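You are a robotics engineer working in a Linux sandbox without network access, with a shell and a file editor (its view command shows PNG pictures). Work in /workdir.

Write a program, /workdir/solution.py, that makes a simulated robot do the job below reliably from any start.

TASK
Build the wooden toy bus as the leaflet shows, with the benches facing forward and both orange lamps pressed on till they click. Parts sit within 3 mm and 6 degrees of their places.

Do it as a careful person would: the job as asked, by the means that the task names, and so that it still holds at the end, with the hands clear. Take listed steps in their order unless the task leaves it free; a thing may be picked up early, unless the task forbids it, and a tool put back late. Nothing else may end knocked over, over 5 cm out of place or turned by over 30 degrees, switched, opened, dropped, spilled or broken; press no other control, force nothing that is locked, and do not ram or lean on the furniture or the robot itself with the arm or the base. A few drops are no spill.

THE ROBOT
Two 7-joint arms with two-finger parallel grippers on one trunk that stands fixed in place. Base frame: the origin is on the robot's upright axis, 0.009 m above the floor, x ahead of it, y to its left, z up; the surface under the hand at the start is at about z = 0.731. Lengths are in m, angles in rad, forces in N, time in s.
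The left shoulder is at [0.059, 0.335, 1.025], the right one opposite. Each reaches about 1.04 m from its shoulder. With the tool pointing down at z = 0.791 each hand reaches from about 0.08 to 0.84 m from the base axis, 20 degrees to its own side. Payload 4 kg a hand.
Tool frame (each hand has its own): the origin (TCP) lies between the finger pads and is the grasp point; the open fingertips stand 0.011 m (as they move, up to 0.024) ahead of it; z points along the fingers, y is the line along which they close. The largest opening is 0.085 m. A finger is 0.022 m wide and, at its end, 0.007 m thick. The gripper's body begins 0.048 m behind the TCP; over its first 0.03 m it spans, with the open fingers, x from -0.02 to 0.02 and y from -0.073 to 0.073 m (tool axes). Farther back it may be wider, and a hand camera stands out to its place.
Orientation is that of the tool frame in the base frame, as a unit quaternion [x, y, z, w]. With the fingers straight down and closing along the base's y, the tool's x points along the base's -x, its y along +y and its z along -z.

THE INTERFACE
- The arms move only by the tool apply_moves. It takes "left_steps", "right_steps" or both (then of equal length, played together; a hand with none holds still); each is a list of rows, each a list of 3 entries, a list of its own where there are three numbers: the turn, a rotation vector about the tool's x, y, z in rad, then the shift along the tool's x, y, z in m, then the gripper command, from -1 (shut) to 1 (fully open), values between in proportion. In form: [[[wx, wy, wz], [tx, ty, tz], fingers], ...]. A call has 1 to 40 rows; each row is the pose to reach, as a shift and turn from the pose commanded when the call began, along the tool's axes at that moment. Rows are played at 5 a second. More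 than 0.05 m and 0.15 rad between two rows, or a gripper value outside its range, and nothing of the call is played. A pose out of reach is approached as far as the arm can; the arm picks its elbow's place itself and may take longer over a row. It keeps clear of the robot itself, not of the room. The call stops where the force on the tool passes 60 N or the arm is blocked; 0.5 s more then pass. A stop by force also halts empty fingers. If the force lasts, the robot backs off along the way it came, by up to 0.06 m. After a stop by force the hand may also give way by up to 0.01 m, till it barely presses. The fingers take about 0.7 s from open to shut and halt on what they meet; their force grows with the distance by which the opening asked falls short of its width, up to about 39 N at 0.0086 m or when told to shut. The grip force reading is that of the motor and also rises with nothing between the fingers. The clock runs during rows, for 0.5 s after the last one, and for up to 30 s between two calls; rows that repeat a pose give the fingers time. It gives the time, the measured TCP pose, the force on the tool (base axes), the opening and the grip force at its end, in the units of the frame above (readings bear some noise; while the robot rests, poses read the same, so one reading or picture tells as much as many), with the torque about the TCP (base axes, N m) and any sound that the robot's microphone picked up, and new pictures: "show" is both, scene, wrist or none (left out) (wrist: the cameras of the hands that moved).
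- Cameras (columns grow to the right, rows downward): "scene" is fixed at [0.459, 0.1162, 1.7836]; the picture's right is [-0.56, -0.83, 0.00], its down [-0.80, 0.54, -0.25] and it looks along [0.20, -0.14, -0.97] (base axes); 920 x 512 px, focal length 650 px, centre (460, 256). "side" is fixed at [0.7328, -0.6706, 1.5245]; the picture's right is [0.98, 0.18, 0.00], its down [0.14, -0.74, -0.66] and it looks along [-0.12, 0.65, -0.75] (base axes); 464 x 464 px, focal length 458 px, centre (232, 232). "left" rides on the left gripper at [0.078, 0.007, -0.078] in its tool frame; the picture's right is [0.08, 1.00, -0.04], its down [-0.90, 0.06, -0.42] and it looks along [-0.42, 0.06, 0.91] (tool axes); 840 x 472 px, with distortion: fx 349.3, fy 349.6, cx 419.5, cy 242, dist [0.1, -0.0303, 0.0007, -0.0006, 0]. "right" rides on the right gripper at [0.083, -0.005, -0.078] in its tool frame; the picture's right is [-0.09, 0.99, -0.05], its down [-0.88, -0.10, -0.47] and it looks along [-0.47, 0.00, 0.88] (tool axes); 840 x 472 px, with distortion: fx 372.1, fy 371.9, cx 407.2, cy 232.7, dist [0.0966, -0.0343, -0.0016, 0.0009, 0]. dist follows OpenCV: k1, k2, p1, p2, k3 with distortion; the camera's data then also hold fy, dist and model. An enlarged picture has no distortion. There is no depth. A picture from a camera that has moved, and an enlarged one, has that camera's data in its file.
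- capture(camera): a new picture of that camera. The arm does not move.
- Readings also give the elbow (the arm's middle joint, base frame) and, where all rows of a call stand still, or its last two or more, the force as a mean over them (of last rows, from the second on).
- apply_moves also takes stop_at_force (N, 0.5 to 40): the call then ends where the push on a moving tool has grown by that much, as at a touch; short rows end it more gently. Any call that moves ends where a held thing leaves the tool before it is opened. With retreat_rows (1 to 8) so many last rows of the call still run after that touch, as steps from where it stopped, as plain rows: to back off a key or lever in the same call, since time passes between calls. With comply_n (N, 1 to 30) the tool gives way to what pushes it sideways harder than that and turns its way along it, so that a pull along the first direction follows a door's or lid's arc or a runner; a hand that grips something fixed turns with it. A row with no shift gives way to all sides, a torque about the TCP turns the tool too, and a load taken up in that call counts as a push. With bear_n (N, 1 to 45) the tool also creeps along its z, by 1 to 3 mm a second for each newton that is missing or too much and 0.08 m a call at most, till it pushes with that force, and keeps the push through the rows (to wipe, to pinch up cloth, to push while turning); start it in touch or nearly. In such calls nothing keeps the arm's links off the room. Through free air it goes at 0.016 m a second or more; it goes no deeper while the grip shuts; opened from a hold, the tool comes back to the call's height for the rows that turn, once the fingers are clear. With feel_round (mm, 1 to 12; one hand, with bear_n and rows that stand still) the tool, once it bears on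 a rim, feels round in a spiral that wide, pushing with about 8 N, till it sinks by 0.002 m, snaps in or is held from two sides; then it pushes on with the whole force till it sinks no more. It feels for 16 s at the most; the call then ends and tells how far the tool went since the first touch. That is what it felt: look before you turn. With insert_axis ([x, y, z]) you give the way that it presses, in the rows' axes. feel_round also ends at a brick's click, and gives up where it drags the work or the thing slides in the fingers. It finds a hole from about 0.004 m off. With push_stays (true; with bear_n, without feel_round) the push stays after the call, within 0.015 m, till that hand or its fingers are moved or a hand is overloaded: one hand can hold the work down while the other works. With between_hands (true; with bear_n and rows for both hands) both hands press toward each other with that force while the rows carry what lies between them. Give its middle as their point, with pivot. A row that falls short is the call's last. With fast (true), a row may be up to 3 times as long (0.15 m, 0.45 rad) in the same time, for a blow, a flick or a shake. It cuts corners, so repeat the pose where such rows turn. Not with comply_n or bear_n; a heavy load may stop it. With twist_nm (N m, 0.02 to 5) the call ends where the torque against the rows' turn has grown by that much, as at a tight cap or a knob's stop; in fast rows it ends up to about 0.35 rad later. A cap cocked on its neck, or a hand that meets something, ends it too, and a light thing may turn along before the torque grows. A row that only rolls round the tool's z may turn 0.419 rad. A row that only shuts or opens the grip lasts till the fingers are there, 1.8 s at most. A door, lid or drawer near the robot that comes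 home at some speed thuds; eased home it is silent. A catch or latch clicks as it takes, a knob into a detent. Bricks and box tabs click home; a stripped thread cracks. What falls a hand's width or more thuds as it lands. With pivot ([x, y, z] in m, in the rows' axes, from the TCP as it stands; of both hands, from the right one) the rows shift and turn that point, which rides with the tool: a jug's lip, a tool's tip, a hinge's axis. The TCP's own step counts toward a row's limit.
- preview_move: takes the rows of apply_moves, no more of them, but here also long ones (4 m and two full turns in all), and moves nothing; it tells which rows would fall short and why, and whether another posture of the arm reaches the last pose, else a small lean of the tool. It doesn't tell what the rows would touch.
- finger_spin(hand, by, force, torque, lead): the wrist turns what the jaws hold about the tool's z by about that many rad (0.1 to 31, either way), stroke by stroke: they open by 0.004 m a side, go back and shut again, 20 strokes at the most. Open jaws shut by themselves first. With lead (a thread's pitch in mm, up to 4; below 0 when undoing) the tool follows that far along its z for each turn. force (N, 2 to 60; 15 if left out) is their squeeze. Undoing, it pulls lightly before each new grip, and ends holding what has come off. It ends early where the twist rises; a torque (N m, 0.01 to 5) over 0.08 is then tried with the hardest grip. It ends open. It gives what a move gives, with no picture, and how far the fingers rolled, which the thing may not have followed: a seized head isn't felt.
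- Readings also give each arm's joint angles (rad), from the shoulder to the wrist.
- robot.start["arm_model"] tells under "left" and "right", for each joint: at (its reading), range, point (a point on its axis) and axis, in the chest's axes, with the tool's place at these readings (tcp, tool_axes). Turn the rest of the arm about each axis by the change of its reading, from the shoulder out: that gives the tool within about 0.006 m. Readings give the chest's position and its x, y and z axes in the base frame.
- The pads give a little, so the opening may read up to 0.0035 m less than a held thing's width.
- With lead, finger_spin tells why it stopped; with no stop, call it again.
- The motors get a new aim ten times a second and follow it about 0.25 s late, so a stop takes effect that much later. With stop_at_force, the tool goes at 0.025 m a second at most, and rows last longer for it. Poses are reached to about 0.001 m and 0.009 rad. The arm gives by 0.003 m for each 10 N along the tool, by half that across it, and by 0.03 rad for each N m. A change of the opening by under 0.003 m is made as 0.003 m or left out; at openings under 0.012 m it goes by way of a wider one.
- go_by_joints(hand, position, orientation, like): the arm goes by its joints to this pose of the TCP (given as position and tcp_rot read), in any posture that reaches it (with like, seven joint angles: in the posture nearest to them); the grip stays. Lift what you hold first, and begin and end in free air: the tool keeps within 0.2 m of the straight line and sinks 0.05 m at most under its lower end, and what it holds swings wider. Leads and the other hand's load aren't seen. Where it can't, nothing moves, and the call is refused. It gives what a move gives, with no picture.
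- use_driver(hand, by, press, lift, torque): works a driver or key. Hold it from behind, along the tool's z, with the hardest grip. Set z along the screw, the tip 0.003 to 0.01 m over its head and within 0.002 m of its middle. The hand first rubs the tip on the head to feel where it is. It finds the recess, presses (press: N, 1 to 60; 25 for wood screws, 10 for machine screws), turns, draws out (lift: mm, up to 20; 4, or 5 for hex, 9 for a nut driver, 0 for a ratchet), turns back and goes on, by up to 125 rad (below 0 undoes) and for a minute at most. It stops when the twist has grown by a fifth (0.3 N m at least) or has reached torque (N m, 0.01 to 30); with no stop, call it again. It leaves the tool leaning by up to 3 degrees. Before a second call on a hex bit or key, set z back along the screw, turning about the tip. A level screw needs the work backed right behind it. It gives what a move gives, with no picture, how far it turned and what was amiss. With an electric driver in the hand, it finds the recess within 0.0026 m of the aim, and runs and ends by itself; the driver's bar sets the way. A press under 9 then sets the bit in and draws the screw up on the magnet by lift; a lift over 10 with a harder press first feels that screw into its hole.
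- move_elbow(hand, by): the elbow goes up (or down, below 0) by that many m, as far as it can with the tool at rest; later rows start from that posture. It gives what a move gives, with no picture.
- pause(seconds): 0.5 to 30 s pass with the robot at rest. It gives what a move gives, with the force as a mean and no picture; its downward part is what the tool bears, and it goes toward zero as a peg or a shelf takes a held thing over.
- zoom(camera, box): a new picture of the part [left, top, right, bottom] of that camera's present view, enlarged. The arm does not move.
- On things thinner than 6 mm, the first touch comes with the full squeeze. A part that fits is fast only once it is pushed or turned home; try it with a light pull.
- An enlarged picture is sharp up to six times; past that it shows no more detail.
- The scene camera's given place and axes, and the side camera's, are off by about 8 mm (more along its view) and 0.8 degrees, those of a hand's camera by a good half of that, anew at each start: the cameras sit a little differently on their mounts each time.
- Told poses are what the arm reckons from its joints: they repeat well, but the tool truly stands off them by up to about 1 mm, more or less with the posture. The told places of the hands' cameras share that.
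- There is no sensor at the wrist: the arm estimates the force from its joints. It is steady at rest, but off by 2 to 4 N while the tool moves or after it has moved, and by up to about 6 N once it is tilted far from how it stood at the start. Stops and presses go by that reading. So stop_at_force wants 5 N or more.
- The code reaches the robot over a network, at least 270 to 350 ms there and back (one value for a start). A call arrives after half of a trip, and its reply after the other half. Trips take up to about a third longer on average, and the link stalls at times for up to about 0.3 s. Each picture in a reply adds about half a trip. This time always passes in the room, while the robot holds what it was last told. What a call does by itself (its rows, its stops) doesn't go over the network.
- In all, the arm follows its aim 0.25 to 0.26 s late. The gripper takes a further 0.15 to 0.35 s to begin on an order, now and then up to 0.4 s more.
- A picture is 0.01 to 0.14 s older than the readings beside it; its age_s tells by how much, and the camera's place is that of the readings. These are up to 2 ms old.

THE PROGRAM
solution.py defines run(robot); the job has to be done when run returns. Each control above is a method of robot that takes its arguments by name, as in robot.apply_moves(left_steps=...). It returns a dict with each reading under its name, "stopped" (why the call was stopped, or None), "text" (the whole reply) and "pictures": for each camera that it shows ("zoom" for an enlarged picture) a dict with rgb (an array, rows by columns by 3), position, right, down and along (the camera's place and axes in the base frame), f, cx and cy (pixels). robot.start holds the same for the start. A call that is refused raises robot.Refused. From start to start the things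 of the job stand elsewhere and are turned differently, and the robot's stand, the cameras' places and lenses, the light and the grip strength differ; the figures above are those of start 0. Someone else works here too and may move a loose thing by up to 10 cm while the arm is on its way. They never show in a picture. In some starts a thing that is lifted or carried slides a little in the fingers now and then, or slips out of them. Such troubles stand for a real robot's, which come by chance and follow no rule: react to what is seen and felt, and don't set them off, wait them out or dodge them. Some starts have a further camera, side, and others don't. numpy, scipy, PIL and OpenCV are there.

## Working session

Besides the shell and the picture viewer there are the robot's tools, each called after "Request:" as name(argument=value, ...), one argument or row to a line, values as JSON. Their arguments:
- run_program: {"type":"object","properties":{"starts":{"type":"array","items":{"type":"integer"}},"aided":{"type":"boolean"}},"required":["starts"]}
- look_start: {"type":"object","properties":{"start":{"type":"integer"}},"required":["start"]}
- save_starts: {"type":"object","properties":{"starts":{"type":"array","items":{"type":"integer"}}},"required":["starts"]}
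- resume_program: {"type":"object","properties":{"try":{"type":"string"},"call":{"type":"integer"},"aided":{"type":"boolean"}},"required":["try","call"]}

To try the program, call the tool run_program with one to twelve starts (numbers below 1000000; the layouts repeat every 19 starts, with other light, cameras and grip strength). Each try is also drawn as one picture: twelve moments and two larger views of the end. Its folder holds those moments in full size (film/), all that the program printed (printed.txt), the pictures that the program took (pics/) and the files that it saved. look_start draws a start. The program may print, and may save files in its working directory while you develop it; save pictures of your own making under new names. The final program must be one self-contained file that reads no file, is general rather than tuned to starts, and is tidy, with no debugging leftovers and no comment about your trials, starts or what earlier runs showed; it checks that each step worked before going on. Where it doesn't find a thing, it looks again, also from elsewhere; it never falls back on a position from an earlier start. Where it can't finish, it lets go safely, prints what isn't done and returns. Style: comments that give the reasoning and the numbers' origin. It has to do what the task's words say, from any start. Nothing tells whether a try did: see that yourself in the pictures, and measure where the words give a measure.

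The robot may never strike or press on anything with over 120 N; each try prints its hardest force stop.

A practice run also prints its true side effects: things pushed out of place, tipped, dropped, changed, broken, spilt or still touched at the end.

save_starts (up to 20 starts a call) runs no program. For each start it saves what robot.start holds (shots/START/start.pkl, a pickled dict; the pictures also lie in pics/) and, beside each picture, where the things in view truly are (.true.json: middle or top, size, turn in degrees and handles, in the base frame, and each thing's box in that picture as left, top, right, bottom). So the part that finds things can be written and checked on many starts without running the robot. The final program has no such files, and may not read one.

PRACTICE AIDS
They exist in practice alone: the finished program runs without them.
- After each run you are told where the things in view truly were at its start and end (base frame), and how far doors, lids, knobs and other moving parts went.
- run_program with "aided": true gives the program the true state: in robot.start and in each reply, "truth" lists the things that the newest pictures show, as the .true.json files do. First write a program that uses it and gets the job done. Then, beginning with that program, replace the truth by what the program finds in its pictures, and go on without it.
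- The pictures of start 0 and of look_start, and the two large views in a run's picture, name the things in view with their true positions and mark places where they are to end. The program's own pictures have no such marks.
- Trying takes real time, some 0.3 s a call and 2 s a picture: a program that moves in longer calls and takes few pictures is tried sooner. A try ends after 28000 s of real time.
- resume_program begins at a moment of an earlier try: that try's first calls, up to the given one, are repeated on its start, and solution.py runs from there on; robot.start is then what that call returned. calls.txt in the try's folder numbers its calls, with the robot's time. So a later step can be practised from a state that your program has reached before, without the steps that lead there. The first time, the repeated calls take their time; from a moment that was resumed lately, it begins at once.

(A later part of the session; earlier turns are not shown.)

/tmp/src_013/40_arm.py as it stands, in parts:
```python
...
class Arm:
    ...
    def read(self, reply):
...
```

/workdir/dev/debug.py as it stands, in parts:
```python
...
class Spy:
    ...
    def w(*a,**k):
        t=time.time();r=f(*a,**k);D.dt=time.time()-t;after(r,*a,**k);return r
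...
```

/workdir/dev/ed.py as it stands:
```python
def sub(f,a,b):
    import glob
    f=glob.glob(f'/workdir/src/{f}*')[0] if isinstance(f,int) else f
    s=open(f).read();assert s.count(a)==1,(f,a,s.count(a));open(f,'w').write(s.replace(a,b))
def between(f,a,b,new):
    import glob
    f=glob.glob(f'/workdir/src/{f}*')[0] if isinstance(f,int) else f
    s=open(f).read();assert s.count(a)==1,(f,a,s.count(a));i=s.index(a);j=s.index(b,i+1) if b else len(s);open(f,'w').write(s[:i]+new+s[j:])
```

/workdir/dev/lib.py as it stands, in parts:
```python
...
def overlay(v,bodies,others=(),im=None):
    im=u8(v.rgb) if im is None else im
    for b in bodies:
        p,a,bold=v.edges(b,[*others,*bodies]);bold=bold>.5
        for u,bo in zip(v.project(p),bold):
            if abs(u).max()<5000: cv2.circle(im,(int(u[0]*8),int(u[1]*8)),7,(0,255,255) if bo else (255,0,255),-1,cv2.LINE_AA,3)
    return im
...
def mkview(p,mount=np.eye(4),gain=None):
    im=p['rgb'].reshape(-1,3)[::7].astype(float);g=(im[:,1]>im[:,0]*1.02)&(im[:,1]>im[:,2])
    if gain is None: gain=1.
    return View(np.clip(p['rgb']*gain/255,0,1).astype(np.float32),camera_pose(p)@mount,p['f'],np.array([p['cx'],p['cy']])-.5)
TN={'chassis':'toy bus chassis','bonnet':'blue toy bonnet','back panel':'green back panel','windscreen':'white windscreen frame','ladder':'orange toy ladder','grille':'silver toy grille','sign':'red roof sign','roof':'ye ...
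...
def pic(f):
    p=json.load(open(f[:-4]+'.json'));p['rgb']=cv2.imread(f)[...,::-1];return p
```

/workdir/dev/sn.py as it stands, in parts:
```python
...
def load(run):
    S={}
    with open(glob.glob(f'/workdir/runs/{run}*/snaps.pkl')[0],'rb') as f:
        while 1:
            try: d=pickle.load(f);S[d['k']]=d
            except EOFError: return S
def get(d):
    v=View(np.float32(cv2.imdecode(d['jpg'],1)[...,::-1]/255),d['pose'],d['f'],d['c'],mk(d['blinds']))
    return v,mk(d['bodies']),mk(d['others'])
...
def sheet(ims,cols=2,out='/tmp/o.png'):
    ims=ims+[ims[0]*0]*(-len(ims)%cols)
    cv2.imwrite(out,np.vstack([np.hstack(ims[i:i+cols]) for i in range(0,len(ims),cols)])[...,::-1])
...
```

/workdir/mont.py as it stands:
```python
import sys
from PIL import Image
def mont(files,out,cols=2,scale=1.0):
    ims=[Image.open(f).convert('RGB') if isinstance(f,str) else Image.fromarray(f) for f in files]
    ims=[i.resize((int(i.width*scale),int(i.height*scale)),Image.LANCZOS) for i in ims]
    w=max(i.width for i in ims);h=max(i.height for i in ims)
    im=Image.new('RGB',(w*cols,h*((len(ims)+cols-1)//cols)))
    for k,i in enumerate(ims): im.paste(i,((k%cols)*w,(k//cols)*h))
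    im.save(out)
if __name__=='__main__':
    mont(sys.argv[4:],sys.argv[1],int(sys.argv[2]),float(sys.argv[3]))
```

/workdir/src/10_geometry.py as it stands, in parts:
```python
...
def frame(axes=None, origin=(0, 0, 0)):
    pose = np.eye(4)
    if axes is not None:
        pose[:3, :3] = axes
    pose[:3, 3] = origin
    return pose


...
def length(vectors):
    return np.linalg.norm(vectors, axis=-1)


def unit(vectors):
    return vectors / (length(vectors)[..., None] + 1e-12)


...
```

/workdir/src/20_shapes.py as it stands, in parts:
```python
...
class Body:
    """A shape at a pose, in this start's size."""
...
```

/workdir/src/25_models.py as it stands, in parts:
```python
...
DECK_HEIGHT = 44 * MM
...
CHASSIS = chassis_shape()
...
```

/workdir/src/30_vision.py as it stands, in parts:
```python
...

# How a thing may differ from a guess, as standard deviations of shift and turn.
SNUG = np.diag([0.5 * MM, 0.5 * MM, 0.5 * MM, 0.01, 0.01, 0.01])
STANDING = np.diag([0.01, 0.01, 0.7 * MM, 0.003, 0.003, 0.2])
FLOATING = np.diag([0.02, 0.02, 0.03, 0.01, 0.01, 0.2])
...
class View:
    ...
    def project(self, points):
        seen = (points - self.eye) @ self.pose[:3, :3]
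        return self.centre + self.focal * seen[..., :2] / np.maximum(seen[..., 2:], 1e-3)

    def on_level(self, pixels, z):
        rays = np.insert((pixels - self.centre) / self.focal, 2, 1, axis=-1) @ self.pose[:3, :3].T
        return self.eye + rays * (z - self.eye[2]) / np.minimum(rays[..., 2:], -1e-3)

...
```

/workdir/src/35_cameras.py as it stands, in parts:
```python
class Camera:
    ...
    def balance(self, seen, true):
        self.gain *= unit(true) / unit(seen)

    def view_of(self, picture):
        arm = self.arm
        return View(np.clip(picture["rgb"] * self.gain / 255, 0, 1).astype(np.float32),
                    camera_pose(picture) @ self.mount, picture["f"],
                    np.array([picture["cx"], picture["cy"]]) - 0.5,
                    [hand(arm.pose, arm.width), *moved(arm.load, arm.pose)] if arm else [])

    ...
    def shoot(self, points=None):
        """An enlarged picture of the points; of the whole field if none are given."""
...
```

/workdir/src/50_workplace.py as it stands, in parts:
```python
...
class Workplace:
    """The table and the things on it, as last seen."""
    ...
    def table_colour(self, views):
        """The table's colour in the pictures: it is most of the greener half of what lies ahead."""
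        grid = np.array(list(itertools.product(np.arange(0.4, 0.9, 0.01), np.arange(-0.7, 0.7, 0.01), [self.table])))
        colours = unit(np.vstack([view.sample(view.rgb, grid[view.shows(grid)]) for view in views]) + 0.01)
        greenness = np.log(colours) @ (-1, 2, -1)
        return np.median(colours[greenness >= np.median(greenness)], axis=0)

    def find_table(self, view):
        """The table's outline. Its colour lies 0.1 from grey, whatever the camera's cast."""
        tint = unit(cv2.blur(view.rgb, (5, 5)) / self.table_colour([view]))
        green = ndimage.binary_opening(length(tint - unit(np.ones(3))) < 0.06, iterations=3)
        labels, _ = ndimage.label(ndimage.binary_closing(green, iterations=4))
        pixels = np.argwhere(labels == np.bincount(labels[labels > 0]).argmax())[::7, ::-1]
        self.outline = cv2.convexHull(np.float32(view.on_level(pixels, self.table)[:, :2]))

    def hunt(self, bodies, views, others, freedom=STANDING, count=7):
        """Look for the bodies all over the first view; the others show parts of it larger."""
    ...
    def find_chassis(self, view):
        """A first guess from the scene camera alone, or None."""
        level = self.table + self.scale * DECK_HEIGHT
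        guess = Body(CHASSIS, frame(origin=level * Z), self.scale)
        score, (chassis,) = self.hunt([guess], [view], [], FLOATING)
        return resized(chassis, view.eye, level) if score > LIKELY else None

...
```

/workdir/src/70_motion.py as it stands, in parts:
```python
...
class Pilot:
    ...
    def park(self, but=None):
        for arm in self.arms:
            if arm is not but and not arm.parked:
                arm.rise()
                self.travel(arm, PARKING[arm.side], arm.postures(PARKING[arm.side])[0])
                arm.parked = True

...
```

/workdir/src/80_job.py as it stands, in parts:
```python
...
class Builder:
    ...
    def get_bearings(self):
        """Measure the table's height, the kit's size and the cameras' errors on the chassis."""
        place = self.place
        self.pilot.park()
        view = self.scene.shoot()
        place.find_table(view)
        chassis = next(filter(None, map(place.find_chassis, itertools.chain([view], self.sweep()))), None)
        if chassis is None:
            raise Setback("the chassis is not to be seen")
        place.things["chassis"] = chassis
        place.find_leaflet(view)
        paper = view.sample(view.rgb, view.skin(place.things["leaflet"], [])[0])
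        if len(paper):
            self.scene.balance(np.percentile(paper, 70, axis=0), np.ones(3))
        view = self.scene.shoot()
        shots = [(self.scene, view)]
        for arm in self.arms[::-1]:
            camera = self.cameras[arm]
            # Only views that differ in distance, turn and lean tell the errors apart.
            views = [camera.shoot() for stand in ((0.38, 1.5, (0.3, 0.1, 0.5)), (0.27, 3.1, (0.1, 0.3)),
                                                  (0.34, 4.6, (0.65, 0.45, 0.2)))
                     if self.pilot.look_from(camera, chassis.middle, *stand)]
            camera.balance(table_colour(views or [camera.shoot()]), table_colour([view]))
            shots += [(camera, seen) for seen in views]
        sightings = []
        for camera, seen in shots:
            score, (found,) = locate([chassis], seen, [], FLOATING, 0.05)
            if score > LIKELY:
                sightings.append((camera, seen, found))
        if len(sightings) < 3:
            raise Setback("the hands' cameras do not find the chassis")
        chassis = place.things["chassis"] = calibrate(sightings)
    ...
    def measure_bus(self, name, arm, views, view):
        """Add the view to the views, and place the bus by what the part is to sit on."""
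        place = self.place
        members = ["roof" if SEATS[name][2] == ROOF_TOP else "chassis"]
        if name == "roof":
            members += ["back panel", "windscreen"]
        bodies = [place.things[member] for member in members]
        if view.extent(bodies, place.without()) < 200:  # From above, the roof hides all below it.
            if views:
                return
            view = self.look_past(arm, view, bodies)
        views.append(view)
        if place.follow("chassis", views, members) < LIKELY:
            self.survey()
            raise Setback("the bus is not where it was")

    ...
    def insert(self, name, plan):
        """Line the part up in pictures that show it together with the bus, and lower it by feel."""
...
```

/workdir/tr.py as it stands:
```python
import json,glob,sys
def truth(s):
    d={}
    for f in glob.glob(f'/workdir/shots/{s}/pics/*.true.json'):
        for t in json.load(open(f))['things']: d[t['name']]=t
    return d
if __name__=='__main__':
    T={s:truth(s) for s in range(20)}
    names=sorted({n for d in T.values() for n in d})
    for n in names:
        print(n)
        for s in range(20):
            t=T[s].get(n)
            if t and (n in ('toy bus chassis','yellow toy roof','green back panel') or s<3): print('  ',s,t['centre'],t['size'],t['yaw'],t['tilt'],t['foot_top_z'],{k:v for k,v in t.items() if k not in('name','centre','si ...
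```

```bash
cd /workdir && cat > /tmp/e.py <<'EOF'
exec(open('dev/ed.py').read())
sub(80,'''        self.pilot.park()
        view = self.scene.shoot()
        place.find_table(view)
''','''        for camera in (self.scene, *self.cameras.values()):
            camera.balance(place.table_colour([camera.view_of(camera.first)]), TABLE_GREEN)
        self.pilot.park()
        view = self.scene.shoot()
        place.find_table(view)
''')
sub(80,'''            camera.balance(table_colour(views or [camera.shoot()]), table_colour([view]))
''','''            if views:
                camera.balance(place.table_colour(views), place.table_colour([view]))
''')
sub(30,'''
# How a thing may differ from a guess''','''TABLE_GREEN = np.array([0.555, 0.64, 0.53])  # Gives a rough white balance; paper then refines it.

# How a thing may differ from a guess''')
EOF
python3 /tmp/e.py; cat dev/sn.py; ls shots/0 shots/0/pics; cat dev/tr.py
cat > dev/v5.py <<'EOF'
from lib import *
import time
ims=[]
for s in map(int,sys.argv[1:]):
    st=pickle.load(open(f'/workdir/shots/{s}/start.pkl','rb'));w=Workplace();G=[]
    for n in('left','right','scene'):
        p=st['pictures'][n];g=unit(TABLE_GREEN)/unit(w.table_colour([mkview(p)]));G.append(g)
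    v=mkview(p,gain=g);w.find_table(v);c=w.find_chassis(v)
    T=truth(s).get(TN['chassis'])
    print(s,*G,None if c is None else (c.middle-T['centre'])[:2]*1e3 if T else 'no truth',w.outline[:,0].min(0),w.outline[:,0].max(0),flush=True)
EOF
(timeout 500 python3 dev/v5.py $(seq 0 29) > /tmp/a.txt 2>&1 &  timeout 500 python3 dev/v5.py $(seq 30 59) > /tmp/b.txt 2>&1; wait; cat /tmp/a.txt /tmp/b.txt)
```

```text
from lib import *
def mk(L):
    out=[]
    for n,p,s in L:
        sh={'chassis':CHASSIS,'rack':RACK,'leaflet':LEAFLET}.get(n) or (PARTS[n].shape if n in PARTS else hand_shape(round(abs(n)*1e3)))
        b=Body(sh,p,s);b.name=n;out.append(b)
    return out
def load(run):
    S={}
    with open(glob.glob(f'/workdir/runs/{run}*/snaps.pkl')[0],'rb') as f:
        while 1:
            try: d=pickle.load(f);S[d['k']]=d
            except EOFError: return S
def get(d):
    v=View(np.float32(cv2.imdecode(d['jpg'],1)[...,::-1]/255),d['pose'],d['f'],d['c'],mk(d['blinds']))
    return v,mk(d['bodies']),mk(d['others'])
def crop(v,B,O,size=500,m=1.3,draw=True,label=''):
    if B:
        p=np.clip(v.project(np.vstack([b.corners() for b in B])),0,v.size);c=(p.min(0)+p.max(0))/2;h=np.maximum(np.ptp(p,axis=0),20)*m/2
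    else: c=v.size/2;h=v.size/2
    h=np.minimum(h,v.size/2);W=np.array([size,int(size*.7)]);k=(W/2/h).min()
    M=np.array([[k,0,W[0]/2-k*c[0]],[0,k,W[1]/2-k*c[1]]])
    v2=View(cv2.warpAffine(v.rgb,M,tuple(W),flags=cv2.INTER_CUBIC),v.pose,v.focal*k,M@[*v.centre,1],v.blinds)
    im=overlay(v2,B,O) if draw else u8(v2.rgb)
    cv2.putText(im,label,(3,14),0,.5,(255,255,255),1,cv2.LINE_AA);return im
def sheet(ims,cols=2,out='/tmp/o.png'):
    ims=ims+[ims[0]*0]*(-len(ims)%cols)
    cv2.imwrite(out,np.vstack([np.hstack(ims[i:i+cols]) for i in range(0,len(ims),cols)])[...,::-1])
if __name__=='__main__':
    S=load(sys.argv[1]);ims=[];cols=int(sys.argv[2])
    for a in sys.argv[3:]:
        d=S[int(a.rstrip('rw'))];v,B,O=get(d);ims.append(crop(v,B,O,1200//cols if cols>1 else 900,4 if 'w' in a else 1.3,'r' not in a,a+' '+d['tag']))
    sheet(ims,cols)
shots/0:
pics
start.pkl

shots/0/pics:
000_left.json
000_left.png
000_left.true.json
000_right.json
000_right.png
000_right.true.json
000_scene.json
000_scene.png
000_scene.true.json
000_side.json
000_side.png
000_side.true.json
0 [0.97 1.03 0.99] [0.97 1.   1.03] [1.06 1.   0.94] [9.71 0.08] [ 0.4  -0.77] [1.29 0.76]
1 [0.95 1.07 0.97] [0.99 1.02 0.99] [1.25 0.99 0.86] None [ 0.14 -1.  ] [1.4  0.85]
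2 [0.99 0.98 1.05] [1.   0.99 1.01] [0.93 0.99 1.12] [-5.48  4.48] [ 0.38 -0.78] [1.23 0.74]
3 [0.97 0.99 1.04] [0.99 1.   1.01] [1.   1.   0.99] [-8.04  3.26] [ 0.28 -0.94] [1.08 0.62]
4 [1.   1.02 0.97] [0.96 1.02 1.02] [1.   1.01 0.99] None [ 0.38 -0.84] [1.17 0.71]
5 [1.05 1.   0.96] [1.13 1.   0.9 ] [0.97 1.02 1.  ] [ 0.62 -9.42] [ 0.24 -0.96] [1.03 0.69]
6 [1.01 0.99 1.  ] [1.03 0.97 1.  ] [1.   1.01 0.98] [-0.8  -6.67] [ 0.21 -0.87] [1.27 0.48]
7 [0.96 1.02 1.02] [0.98 0.99 1.04] [1.02 1.   0.98] [12.25 -2.24] [ 0.41 -0.81] [1.17 0.72]
8 [1.03 1.04 0.92] [1.   1.02 0.97] [0.99 1.01 1.  ] [3.96 4.31] [ 0.4  -0.74] [1.1  0.76]
9 [1.05 0.99 0.96] [1.05 1.02 0.93] [0.98 1.05 0.96] [-8.46 -6.29] [ 0.21 -0.45] [1.2  0.93]
10 [0.91 1.04 1.06] [0.98 0.97 1.06] [0.93 1.01 1.08] None [ 0.15 -0.72] [1.22 0.74]
11 [0.97 1.01 1.01] [1.01 1.   1.  ] [0.99 0.97 1.05] [-3.1  -3.11] [ 0.25 -0.71] [1.19 1.28]
12 [0.98 1.01 1.01] [1.08 0.97 0.96] [1.08 0.96 0.99] [-10.7   18.97] [ 0.22 -0.87] [1.28 0.54]
13 [0.96 1.01 1.03] [1.02 0.99 0.99] [0.94 1.05 1.01] [14.86 -5.43] [ 0.16 -0.79] [1.17 0.91]
14 [1.01 1.05 0.93] [1.02 1.01 0.96] [1.01 1.01 0.98] [ -8.6  -13.32] [ 0.29 -0.42] [1.26 0.87]
15 [1.   0.98 1.03] [1.05 0.96 1.  ] [1.   0.98 1.04] [ 6.71 -3.08] [ 0.4  -0.81] [1.12 0.66]
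16 [0.99 0.96 1.08] [0.99 0.98 1.05] [0.97 0.98 1.08] None [ 0.23 -0.86] [1.23 0.61]
17 [1.   0.98 1.04] [0.99 1.03 0.97] [0.94 1.04 1.02] None [ 0.31 -0.73] [1.14 0.81]
18 [0.99 1.05 0.94] [1.02 1.03 0.93] [1.02 1.01 0.96] [-20.9  -14.05] [ 0.26 -0.84] [1.06 0.72]
19 [1.03 1.04 0.93] [0.92 1.04 1.05] [1.05 0.99 0.97] [-6.99 11.39] [ 0.29 -0.74] [1.29 0.8 ]
20 [0.97 1.01 1.02] [1.04 0.96 1.02] [0.99 1.   1.  ] [-7.77 10.19] [ 0.38 -0.9 ] [1.25 0.67]
21 [1.01 0.98 1.02] [0.97 0.99 1.05] [0.98 1.   1.01] [2.8  0.28] [ 0.35 -0.8 ] [1.24 0.74]
22 [0.97 1.03 0.99] [0.97 0.98 1.06] [1.04 0.98 0.99] [10.36  5.54] [ 0.3  -0.89] [1.18 0.62]
23 [1. 1. 1.] [0.96 1.04 0.99] [1.05 0.97 1.  ] [-4.4   5.92] [ 0.4 -0.8] [1.2 0.7]
24 [0.98 0.98 1.06] [0.95 1.04 1.01] [0.94 1.02 1.04] [-16.31  -7.23] [ 0.24 -0.9 ] [1.2  0.68]
25 [1.   1.06 0.93] [1.07 0.97 0.98] [1.02 1.01 0.97] [-6.87 18.86] [ 0.2  -0.99] [1.26 0.76]
26 [1.02 1.   0.98] [0.94 1.02 1.04] [1.03 0.97 1.01] [ 1.59 -7.77] [ 0.41 -0.84] [1.13 0.69]
27 [1.06 0.96 0.99] [1.02 0.97 1.02] [1.02 0.95 1.06] [-8.67 -1.13] [ 0.38 -0.75] [1.09 0.75]
28 [1.01 0.99 1.  ] [1.   1.03 0.96] [1.01 0.96 1.06] [ 7.84 -0.3 ] [ 0.28 -0.51] [1.23 0.85]
29 [1.   0.99 1.01] [0.99 0.96 1.08] [1. 1. 1.] [10.66 16.34] [ 0.37 -0.71] [1.08 0.86]
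30 [1.01 1.03 0.95] [0.97 1.   1.03] [1.01 1.02 0.96] [-5.68  7.8 ] [ 0.35 -0.69] [1.22 0.89]
31 [0.99 1.01 1.01] [1. 1. 1.] [1.04 0.97 0.99] [6.51 0.26] [ 0.29 -0.81] [1.28 0.55]
32 [0.97 1.03 1.  ] [0.97 1.03 0.99] [0.91 1.04 1.06] None [ 0.33 -0.62] [1.2  0.91]
33 [0.95 1.   1.08] [0.99 0.97 1.06] [1.   0.96 1.07] [-28.75  -8.04] [ 0.32 -0.55] [1.06 0.9 ]
34 [0.99 1.   1.01] [1.   0.97 1.05] [1.02 0.98 1.02] [-2.7  4.8] [ 0.38 -0.84] [1.09 0.69]
35 [1.02 0.96 1.05] [0.95 0.99 1.08] [0.96 1.02 1.02] [-12.48   3.97] [ 0.19 -0.87] [0.88 0.65]
36 [1.05 1.   0.96] [1.01 1.05 0.93] [1.03 1.03 0.93] [ 12.35 -12.38] [ 0.21 -0.73] [1.19 0.8 ]
37 [1.03 1.01 0.96] [1.02 1.04 0.93] [1.03 1.   0.98] [-0.38  0.55] [ 0.13 -0.73] [1.06 0.89]
38 [0.98 0.98 1.06] [0.91 1.03 1.07] [0.98 1.   1.04] [ -7.63 -15.17] [ 0.26 -0.84] [1.31 0.77]
39 [0.99 1.02 0.98] [1.01 1.   0.99] [1.01 1.03 0.96] [ -7.84 -22.67] [ 0.37 -0.92] [1.26 0.61]
40 [0.95 1.02 1.03] [0.99 1.   1.02] [0.97 1.   1.04] [ 7.75 -0.46] [ 0.41 -0.8 ] [1.24 0.75]
41 [0.97 0.98 1.07] [0.94 1.03 1.04] [0.9  1.   1.16] [  3.78 -17.78] [ 0.3  -0.99] [1.11 0.55]
42 [1.04 0.99 0.97] [1.08 0.97 0.97] [0.97 1.03 0.99] [  2.5  -11.72] [ 0.38 -0.85] [1.2  0.72]
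43 [1.09 0.98 0.95] [0.99 1.03 0.97] [1.04 1.01 0.96] [14.8   8.21] [ 0.24 -0.87] [0.99 0.71]
44 [0.99 1.04 0.96] [0.97 1.03 0.99] [1.   0.98 1.02] [-6.77 -5.83] [ 0.27 -0.84] [1.21 0.48]
45 [1.   1.05 0.94] [1.   1.04 0.95] [0.98 1.   1.03] [11.37 -5.39] [ 0.09 -0.82] [1.28 0.77]
46 [1.04 0.93 1.07] [0.96 0.96 1.13] [0.98 0.99 1.05] [-8.63  7.59] [ 0.38 -0.74] [1.1  0.78]
47 [0.92 1.04 1.05] [1.01 1.02 0.96] [0.96 0.99 1.07] [  0.17 -10.75] [ 0.21 -0.42] [1.21 1.02]
48 [1.   1.02 0.97] [0.98 1.03 0.97] [0.97 1.03 1.  ] [-0.56 19.97] [ 0.34 -0.7 ] [1.15 0.84]
49 [1.01 1.05 0.93] [0.97 1.03 0.99] [1.01 1.   0.99] [-3.4  -6.01] [ 0.36 -0.64] [1.23 0.81]
50 [0.95 1.01 1.04] [1.03 1.01 0.95] [1.06 0.96 1.  ] [-8.25 -8.78] [ 0.29 -0.99] [1.22 0.55]
51 [0.99 0.99 1.02] [1.06 0.98 0.97] [1.04 1.   0.96] [-23.82  22.64] [ 0.29 -0.64] [1.19 0.95]
52 [0.94 1.02 1.04] [0.97 1.02 1.  ] [0.95 1.02 1.03] [  8.26 -11.21] [ 0.2  -0.65] [1.16 0.87]
53 [1.02 1.01 0.97] [1.05 0.97 1.  ] [0.98 1.04 0.97] [-12.31  -0.52] [ 0.37 -0.85] [1.1  0.67]
54 [1.03 0.96 1.03] [0.98 1.01 1.  ] [1.06 0.98 0.97] [ 4.   -6.98] [ 0.21 -0.79] [1.08 0.54]
55 [1.02 1.01 0.96] [0.93 1.01 1.08] [0.91 1.06 1.04] [-16.84 -16.11] [ 0.35 -0.73] [1.23 0.84]
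56 [0.99 1.01 1.  ] [0.95 1.01 1.04] [0.97 1.05 0.97] [ 9.44 28.79] [ 0.34 -0.83] [1.28 0.85]
57 [1.06 1.04 0.9 ] [1.06 1.03 0.91] [1.12 0.96 0.96] [-11.79  -2.49] [ 0.35 -0.63] [1.24 0.49]
58 [1.05 0.98 0.98] [1.   1.03 0.96] [1.   1.02 0.97] [5.19 9.53] [ 0.41 -0.89] [1.29 0.68]
59 [0.97 1.03 0.99] [1.01 0.96 1.04] [1.01 0.97 1.03] [-10.22   2.12] [ 0.36 -0.78] [1.15 0.75]cat: dev/tr.py: No such file or directory
```

```bash
cd /workdir && cat > dev/v6.py <<'EOF'
from sn import *
ims=[]
P=[pickle.load(open(f'/workdir/shots/{s}/start.pkl','rb'))['pictures']['scene'] for s in (1,4,10,16,17,32)]+[pic(f'/workdir/runs/014_start{s}/pics/005_zoom.png') for s in (1,10,13)]
for p in P:
    w=Workplace();g=unit(TABLE_GREEN)/unit(w.table_colour([mkview(p)]))
    v=mkview(p,gain=g);w.find_table(v)
    level = w.table + w.scale * DECK_HEIGHT
    s,(c,)=w.hunt([Body(CHASSIS, frame(origin=level * Z), w.scale)], [v], [], FLOATING)
    im=overlay(v,[c]);o=v.project(np.insert(w.outline[:,0],2,w.table,axis=1));cv2.polylines(im,[np.int32(o)],True,(255,0,0),2)
    print(g,s);ims.append(cv2.resize(im,(520,290),interpolation=cv2.INTER_AREA))
sheet(ims,3)
EOF
python3 dev/v6.py
```

```text
[1.25 0.99 0.86] 0.17465680337777395
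[1.   1.01 0.99] 0.38350065334626277
[0.93 1.01 1.08] 0.4231151661664944
[0.97 0.98 1.08] 0.4156931083390115
[0.94 1.04 1.02] 0.14522854243701397
[0.91 1.04 1.06] 0.4120949785280426
[1.24 0.99 0.86] 0.8407153533331467
[0.93 1.01 1.08] 0.8147558430871126
[0.94 1.05 1.01] 0.7768272146314985
```

View /tmp/o.png

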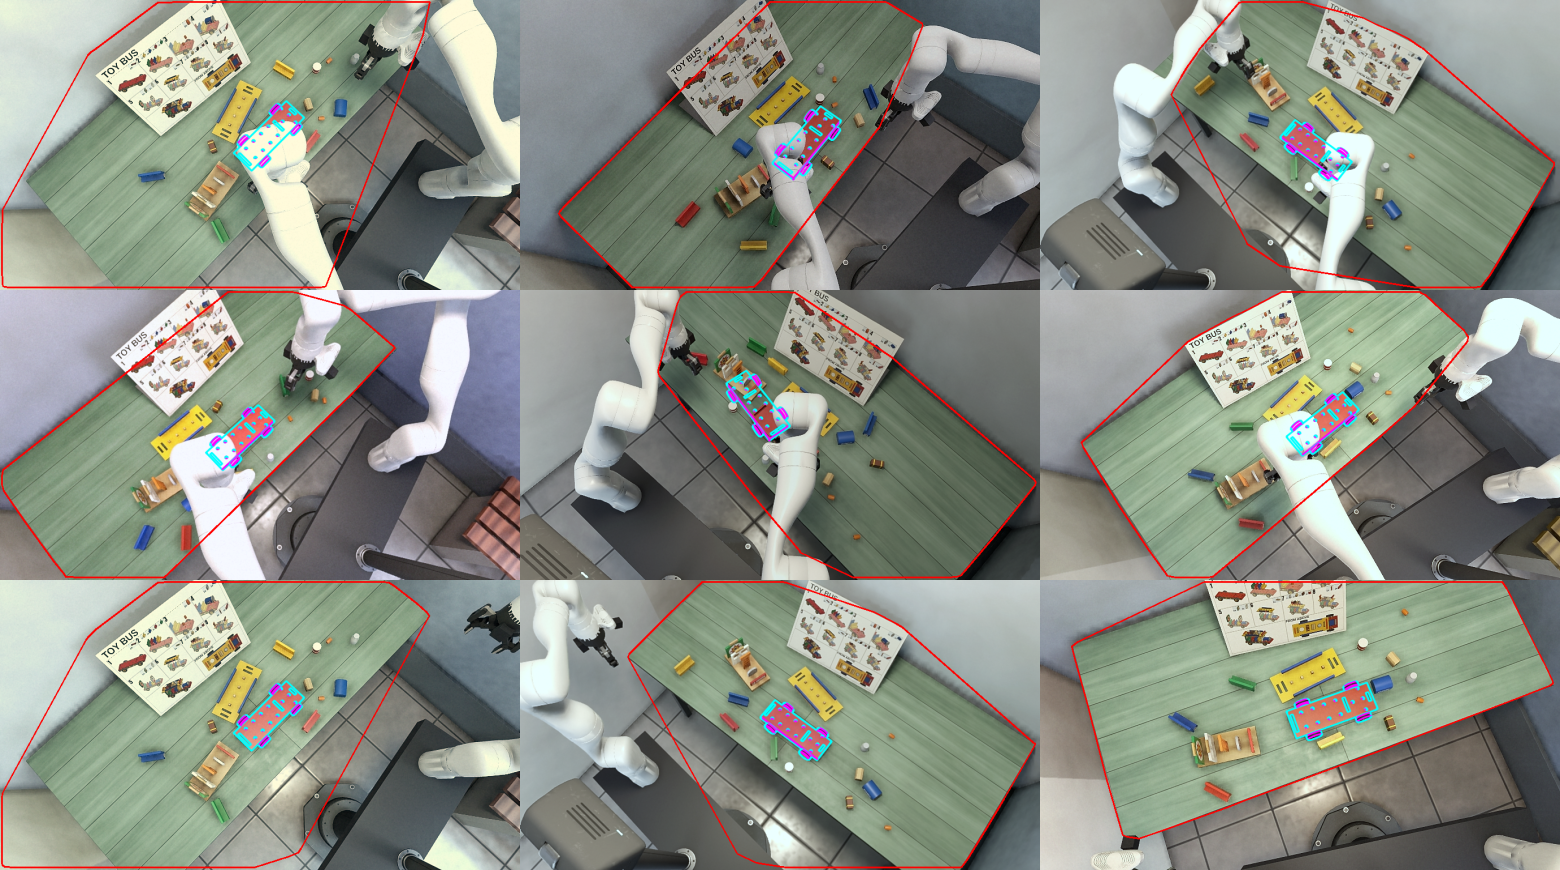

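```bash
cd /workdir && cat > dev/v6.py <<'EOF'
from sn import *
R={t:[] for t in (0.05,0.04,0.03,0.025)}
for s in range(60):
    p=pickle.load(open(f'/workdir/shots/{s}/start.pkl','rb'))['pictures']['scene']
    w=Workplace();view=mkview(p)
    tint = unit(cv2.blur(view.rgb, (5, 5)) / w.table_colour([view]))
    for t in R:
        green = ndimage.binary_opening(length(tint - unit(np.ones(3))) < t, iterations=3)
        labels, _ = ndimage.label(ndimage.binary_closing(green, iterations=4))
        pixels = np.argwhere(labels == np.bincount(labels[labels > 0]).argmax())[::7, ::-1]
        o = cv2.convexHull(np.float32(view.on_level(pixels, w.table)[:, :2]))
        R[t].append(sorted(cv2.minAreaRect(o)[1]))
for t in R: print(t,np.int32(np.array(R[t]).T*100))
EOF
python3 dev/v6.py
```

```text
0.05 [[ 69  71  69  61  70  71  70  72  70  71  74  73  71  71  70  69  70  71  71  70  70  70  70  70  69  69  70  69  72  71  69  70  75  69  71  65  69  65  69  71  71  71  70  72  70  75  70  71  71
   69  70  70  72  70  66  70  74  70  71  63]
 [148 182 149 150 150 153 150 151 149 144 143 152 152 152 123 145 150 151 151 150 150 150 150 151 149 149 152 149 135 152 149 136 147 142 152 149 150 149 150 153 152 151 151 149 118 153 151 150 151
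  148 140 149 153 150 147 147 151 108 152 148]]
0.04 [[ 69  70  69  61  69  71  70  72  69  70  70  73  71  71  70  69  70  70  71  70  70  70  70  70  68  69  70  69  71  71  69  69  69  68  70  65  69  65  69  71  71  71  70  69  70  72  70  71  70
   69  70  69  70  70  66  70  70  69  71  63]
 [148 152 149 149 150 152 149 151 149 143 143 151 151 152 123 145 149 151 151 150 150 149 150 151 148 149 151 148 134 152 149 136 146 142 152 148 149 148 150 152 151 151 151 149 118 152 151 150 151
  148 140 149 151 150 146 146 150 108 152 148]]
0.03 [[ 69  70  69  61  69  71  70  72  69  70  69  70  70  71  70  69  70  70  70  69  69  70  69  70  68  68  70  68  71  70  69  69  68  68  70  65  69  65  69  71  70  68  70  69  70  71  70  70  70
   69  70  69  70  70  63  70  70  69  71  63]
 [147 151 148 149 150 152 149 151 149 143 143 150 151 151 123 145 149 151 151 149 150 149 150 145 148 148 151  80 134 152 149 136 146 142  90 148 149 148 149 152 151 152 150 149 118 152 151 150 150
  147 140 149 151 150 153 146 150 108 152 148]]
0.025 [[ 69  70  69  61  69  71  69  72  69  70  69  70  70  70  69  69  69  70  70  69  69  69  69  70  68  68  70  68  71  70  69  69  68  68  70  64  68  65  69  71  70  68  70  69  69  71  70  70  70
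   69  70  69  70  65  58  69  70  69  71  63]
 [147 151 148 149 150 152 149 151 148 143 142 150 137 151 123 145 149 151 151 149 150 149 150 142 148 148 151  77 133 152 149 135 146 141  81  81 149 148 149 152 151 152 150 149 118 152 151 149 150
  147 139 148 151  70 133 146 150 107 152 148]]
```

```bash
cd /workdir && cat > /tmp/e.py <<'EOF'
exec(open('dev/ed.py').read())
sub(50,'''"""The table's outline. Its colour lies 0.1 from grey, whatever the camera's cast."""''','''"""The table's outline. Its tint lies 0.08 from the floor's grey, whatever the camera's cast."""''')
sub(50,"< 0.06, iterations=3)","< 0.037, iterations=3)")
EOF
python3 /tmp/e.py; for s in 3 5 6 7 11; do echo "== $s"; grep -E "DROP|MOUNTED|FAILED" runs/014_start$s/log.txt | sed -E 's/wall.*//; s/\s+/ /g' | cut -c1-90 | paste -sd'|' ; done
```

```text
== 3
[44 123] MOUNTED green bench |[53 143] DROP red bench rise [495.3 253.1 831.7]|[113 278] MOUNTED red bench |[125 307] DROP blue bench bus [ 551.9 -123.8 959.7]|[178 475] MOUNTED blue bench |[187 496] DROP yellow bench rise [663.4 283.9 831.6]|[224 579] MOUNTED yellow bench |[250 667] DROP left lamp rise [ 558.5 -376.4 775.7]|[293 770] MOUNTED left lamp |[307 803] DROP right lamp rise [ 625.5 -392.4 872.8]|[366 946] MOUNTED right lamp |[387 986] MOUNTED grille |[398 1008] DROP bonnet bus [ 540.5 -211.5 940.1]|[434 1119] MOUNTED bonnet |[456 1169] MOUNTED back panel |[465 1187] DROP windscreen rise [633.8 152.9 853. ]|[544 1376] MOUNTED windscreen |[554 1410] DROP roof rise [ 712.7 -151.1 784.9]|[591 1498] MOUNTED roof |[601 1524] DROP drum carry [ 543.4 -83.1 1016.9]|[654 1684] MOUNTED drum |[675 1723] MOUNTED trunk |[685 1744] DROP bale carry [ 522.1 -135.2 1013.8]|FAILED bale dev: too many examinations|[752 2000] DROP churn carry [ 609.3 -496.1 980.7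]|[823 2142] MOUNTED churn |[835 2170] DROP ladder bus [ 546.6 -15.2 1104.6]|FAILED ladder dev: too many examinations|[918 2467] MOUNTED sign 
== 5
[32 112] DROP green bench rise [529. 175.3 958.1]|FAILED green bench dev: too many examinations|[132 543] MOUNTED red bench |[154 594] MOUNTED blue bench |[176 638] MOUNTED yellow bench |[202 704] DROP left lamp rise [ 450.5 -499.8 932.5]|[261 859] MOUNTED left lamp |[270 882] DROP right lamp rise [ 364.2 -470. 909. ]|[312 976] MOUNTED right lamp |[335 1022] MOUNTED grille |[345 1044] DROP bonnet carry [530.8 -67.3 945.2]|[404 1196] MOUNTED bonnet |[415 1228] DROP back panel carry [628.3 158.1 991. ]|FAILED back panel dev: too many examinations|[487 1509] DROP windscreen bus [ 517.9 -107.4 1004.3]|[523 1619] MOUNTED windscreen 
== 6
[36 133] DROP green bench bus [495. -46.7 927.7]|[78 266] MOUNTED green bench |[101 317] MOUNTED red bench |[111 337] DROP blue bench carry [520.8 67.3 959.5]|FAILED blue bench dev: too many examinations|[239 938] MOUNTED yellow bench |[265 997] DROP left lamp rise [ 438.4 -545. 933.7]|FAILED left lamp the left lamp could not be mounted|FAILED right lamp the right lamp could not be mounted|[362 1356] DROP grille bus [ 521.2 -318.9 947.8]|FAILED grille the grille could not be mounted|[422 1502] DROP bonnet rise [ 561. -391.8 819.9]|[459 1600] MOUNTED bonnet |[469 1628] DROP back panel rise [694. 205.5 920.4]|FAILED back panel dev: too many examinations|[538 1883] DROP windscreen rise [675.3 168.5 949.7]|FAILED windscreen dev: too many examinations
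== 7
[34 107] DROP green bench bus [588.1 37.6 980.7]|FAILED green bench the green bench could not be mounted|[94 192] DROP red bench rise [463.8 280.5 819.1]|[131 263] MOUNTED red bench |[141 292] DROP blue bench rise [ 523.7 -282.2 879. ]|[194 418] MOUNTED blue bench |[204 447] DROP yellow bench rise [720.7 176.8 937.2]|FAILED yellow bench the yellow bench could not be mounted|[266 740] DROP left lamp carry [ 538.4 -226.8 941.6]|[308 834] MOUNTED left lamp |[319 862] DROP right lamp carry [ 483.1 -101.6 939.1]|FAILED right lamp dev: too many examinations|[395 1152] DROP grille carry [627.6 71.4 963.4]|FAILED grille the grille could not be mounted|[467 1284] MOUNTED bonnet |[476 1304] DROP back panel rise [668.8 311.2 965.6]|FAILED back panel dev: too many examinations|[541 1519] DROP windscreen carry [ 603.7 131.9 1029.5]|FAILED windscreen dev: too many examinations
== 11
[44 140] MOUNTED green bench |[55 169] DROP red bench carry [478.4 294.3 955. ]|[108 318] MOUNTED red bench |[146 412] MOUNTED blue bench |[180 495] DROP yellow bench rise [477.7 157.5 833.6]|FAILED yellow bench dev: too many examinations|[273 939] DROP left lamp rise [ 724.5 -185.3 874.3]|[335 1090] MOUNTED left lamp |[413 1295] MOUNTED right lamp |[425 1323] DROP grille bus [610.7 -46.7 945.2]|FAILED grille the grille could not be mounted|[513 1590] DROP bonnet rise [810. 330.2 861.9]|[550 1663] MOUNTED bonnet |[560 1687] DROP back panel carry [576.4 349.6 982.8]|[619 1837] MOUNTED back panel |[630 1869] DROP windscreen rise [ 589.9 407.4 1005.5]|[776 2255] MOUNTED windscreen |[787 2287] DROP roof bus [ 569.6 89.2 1019.2]|FAILED roof dev: too many examinations
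```

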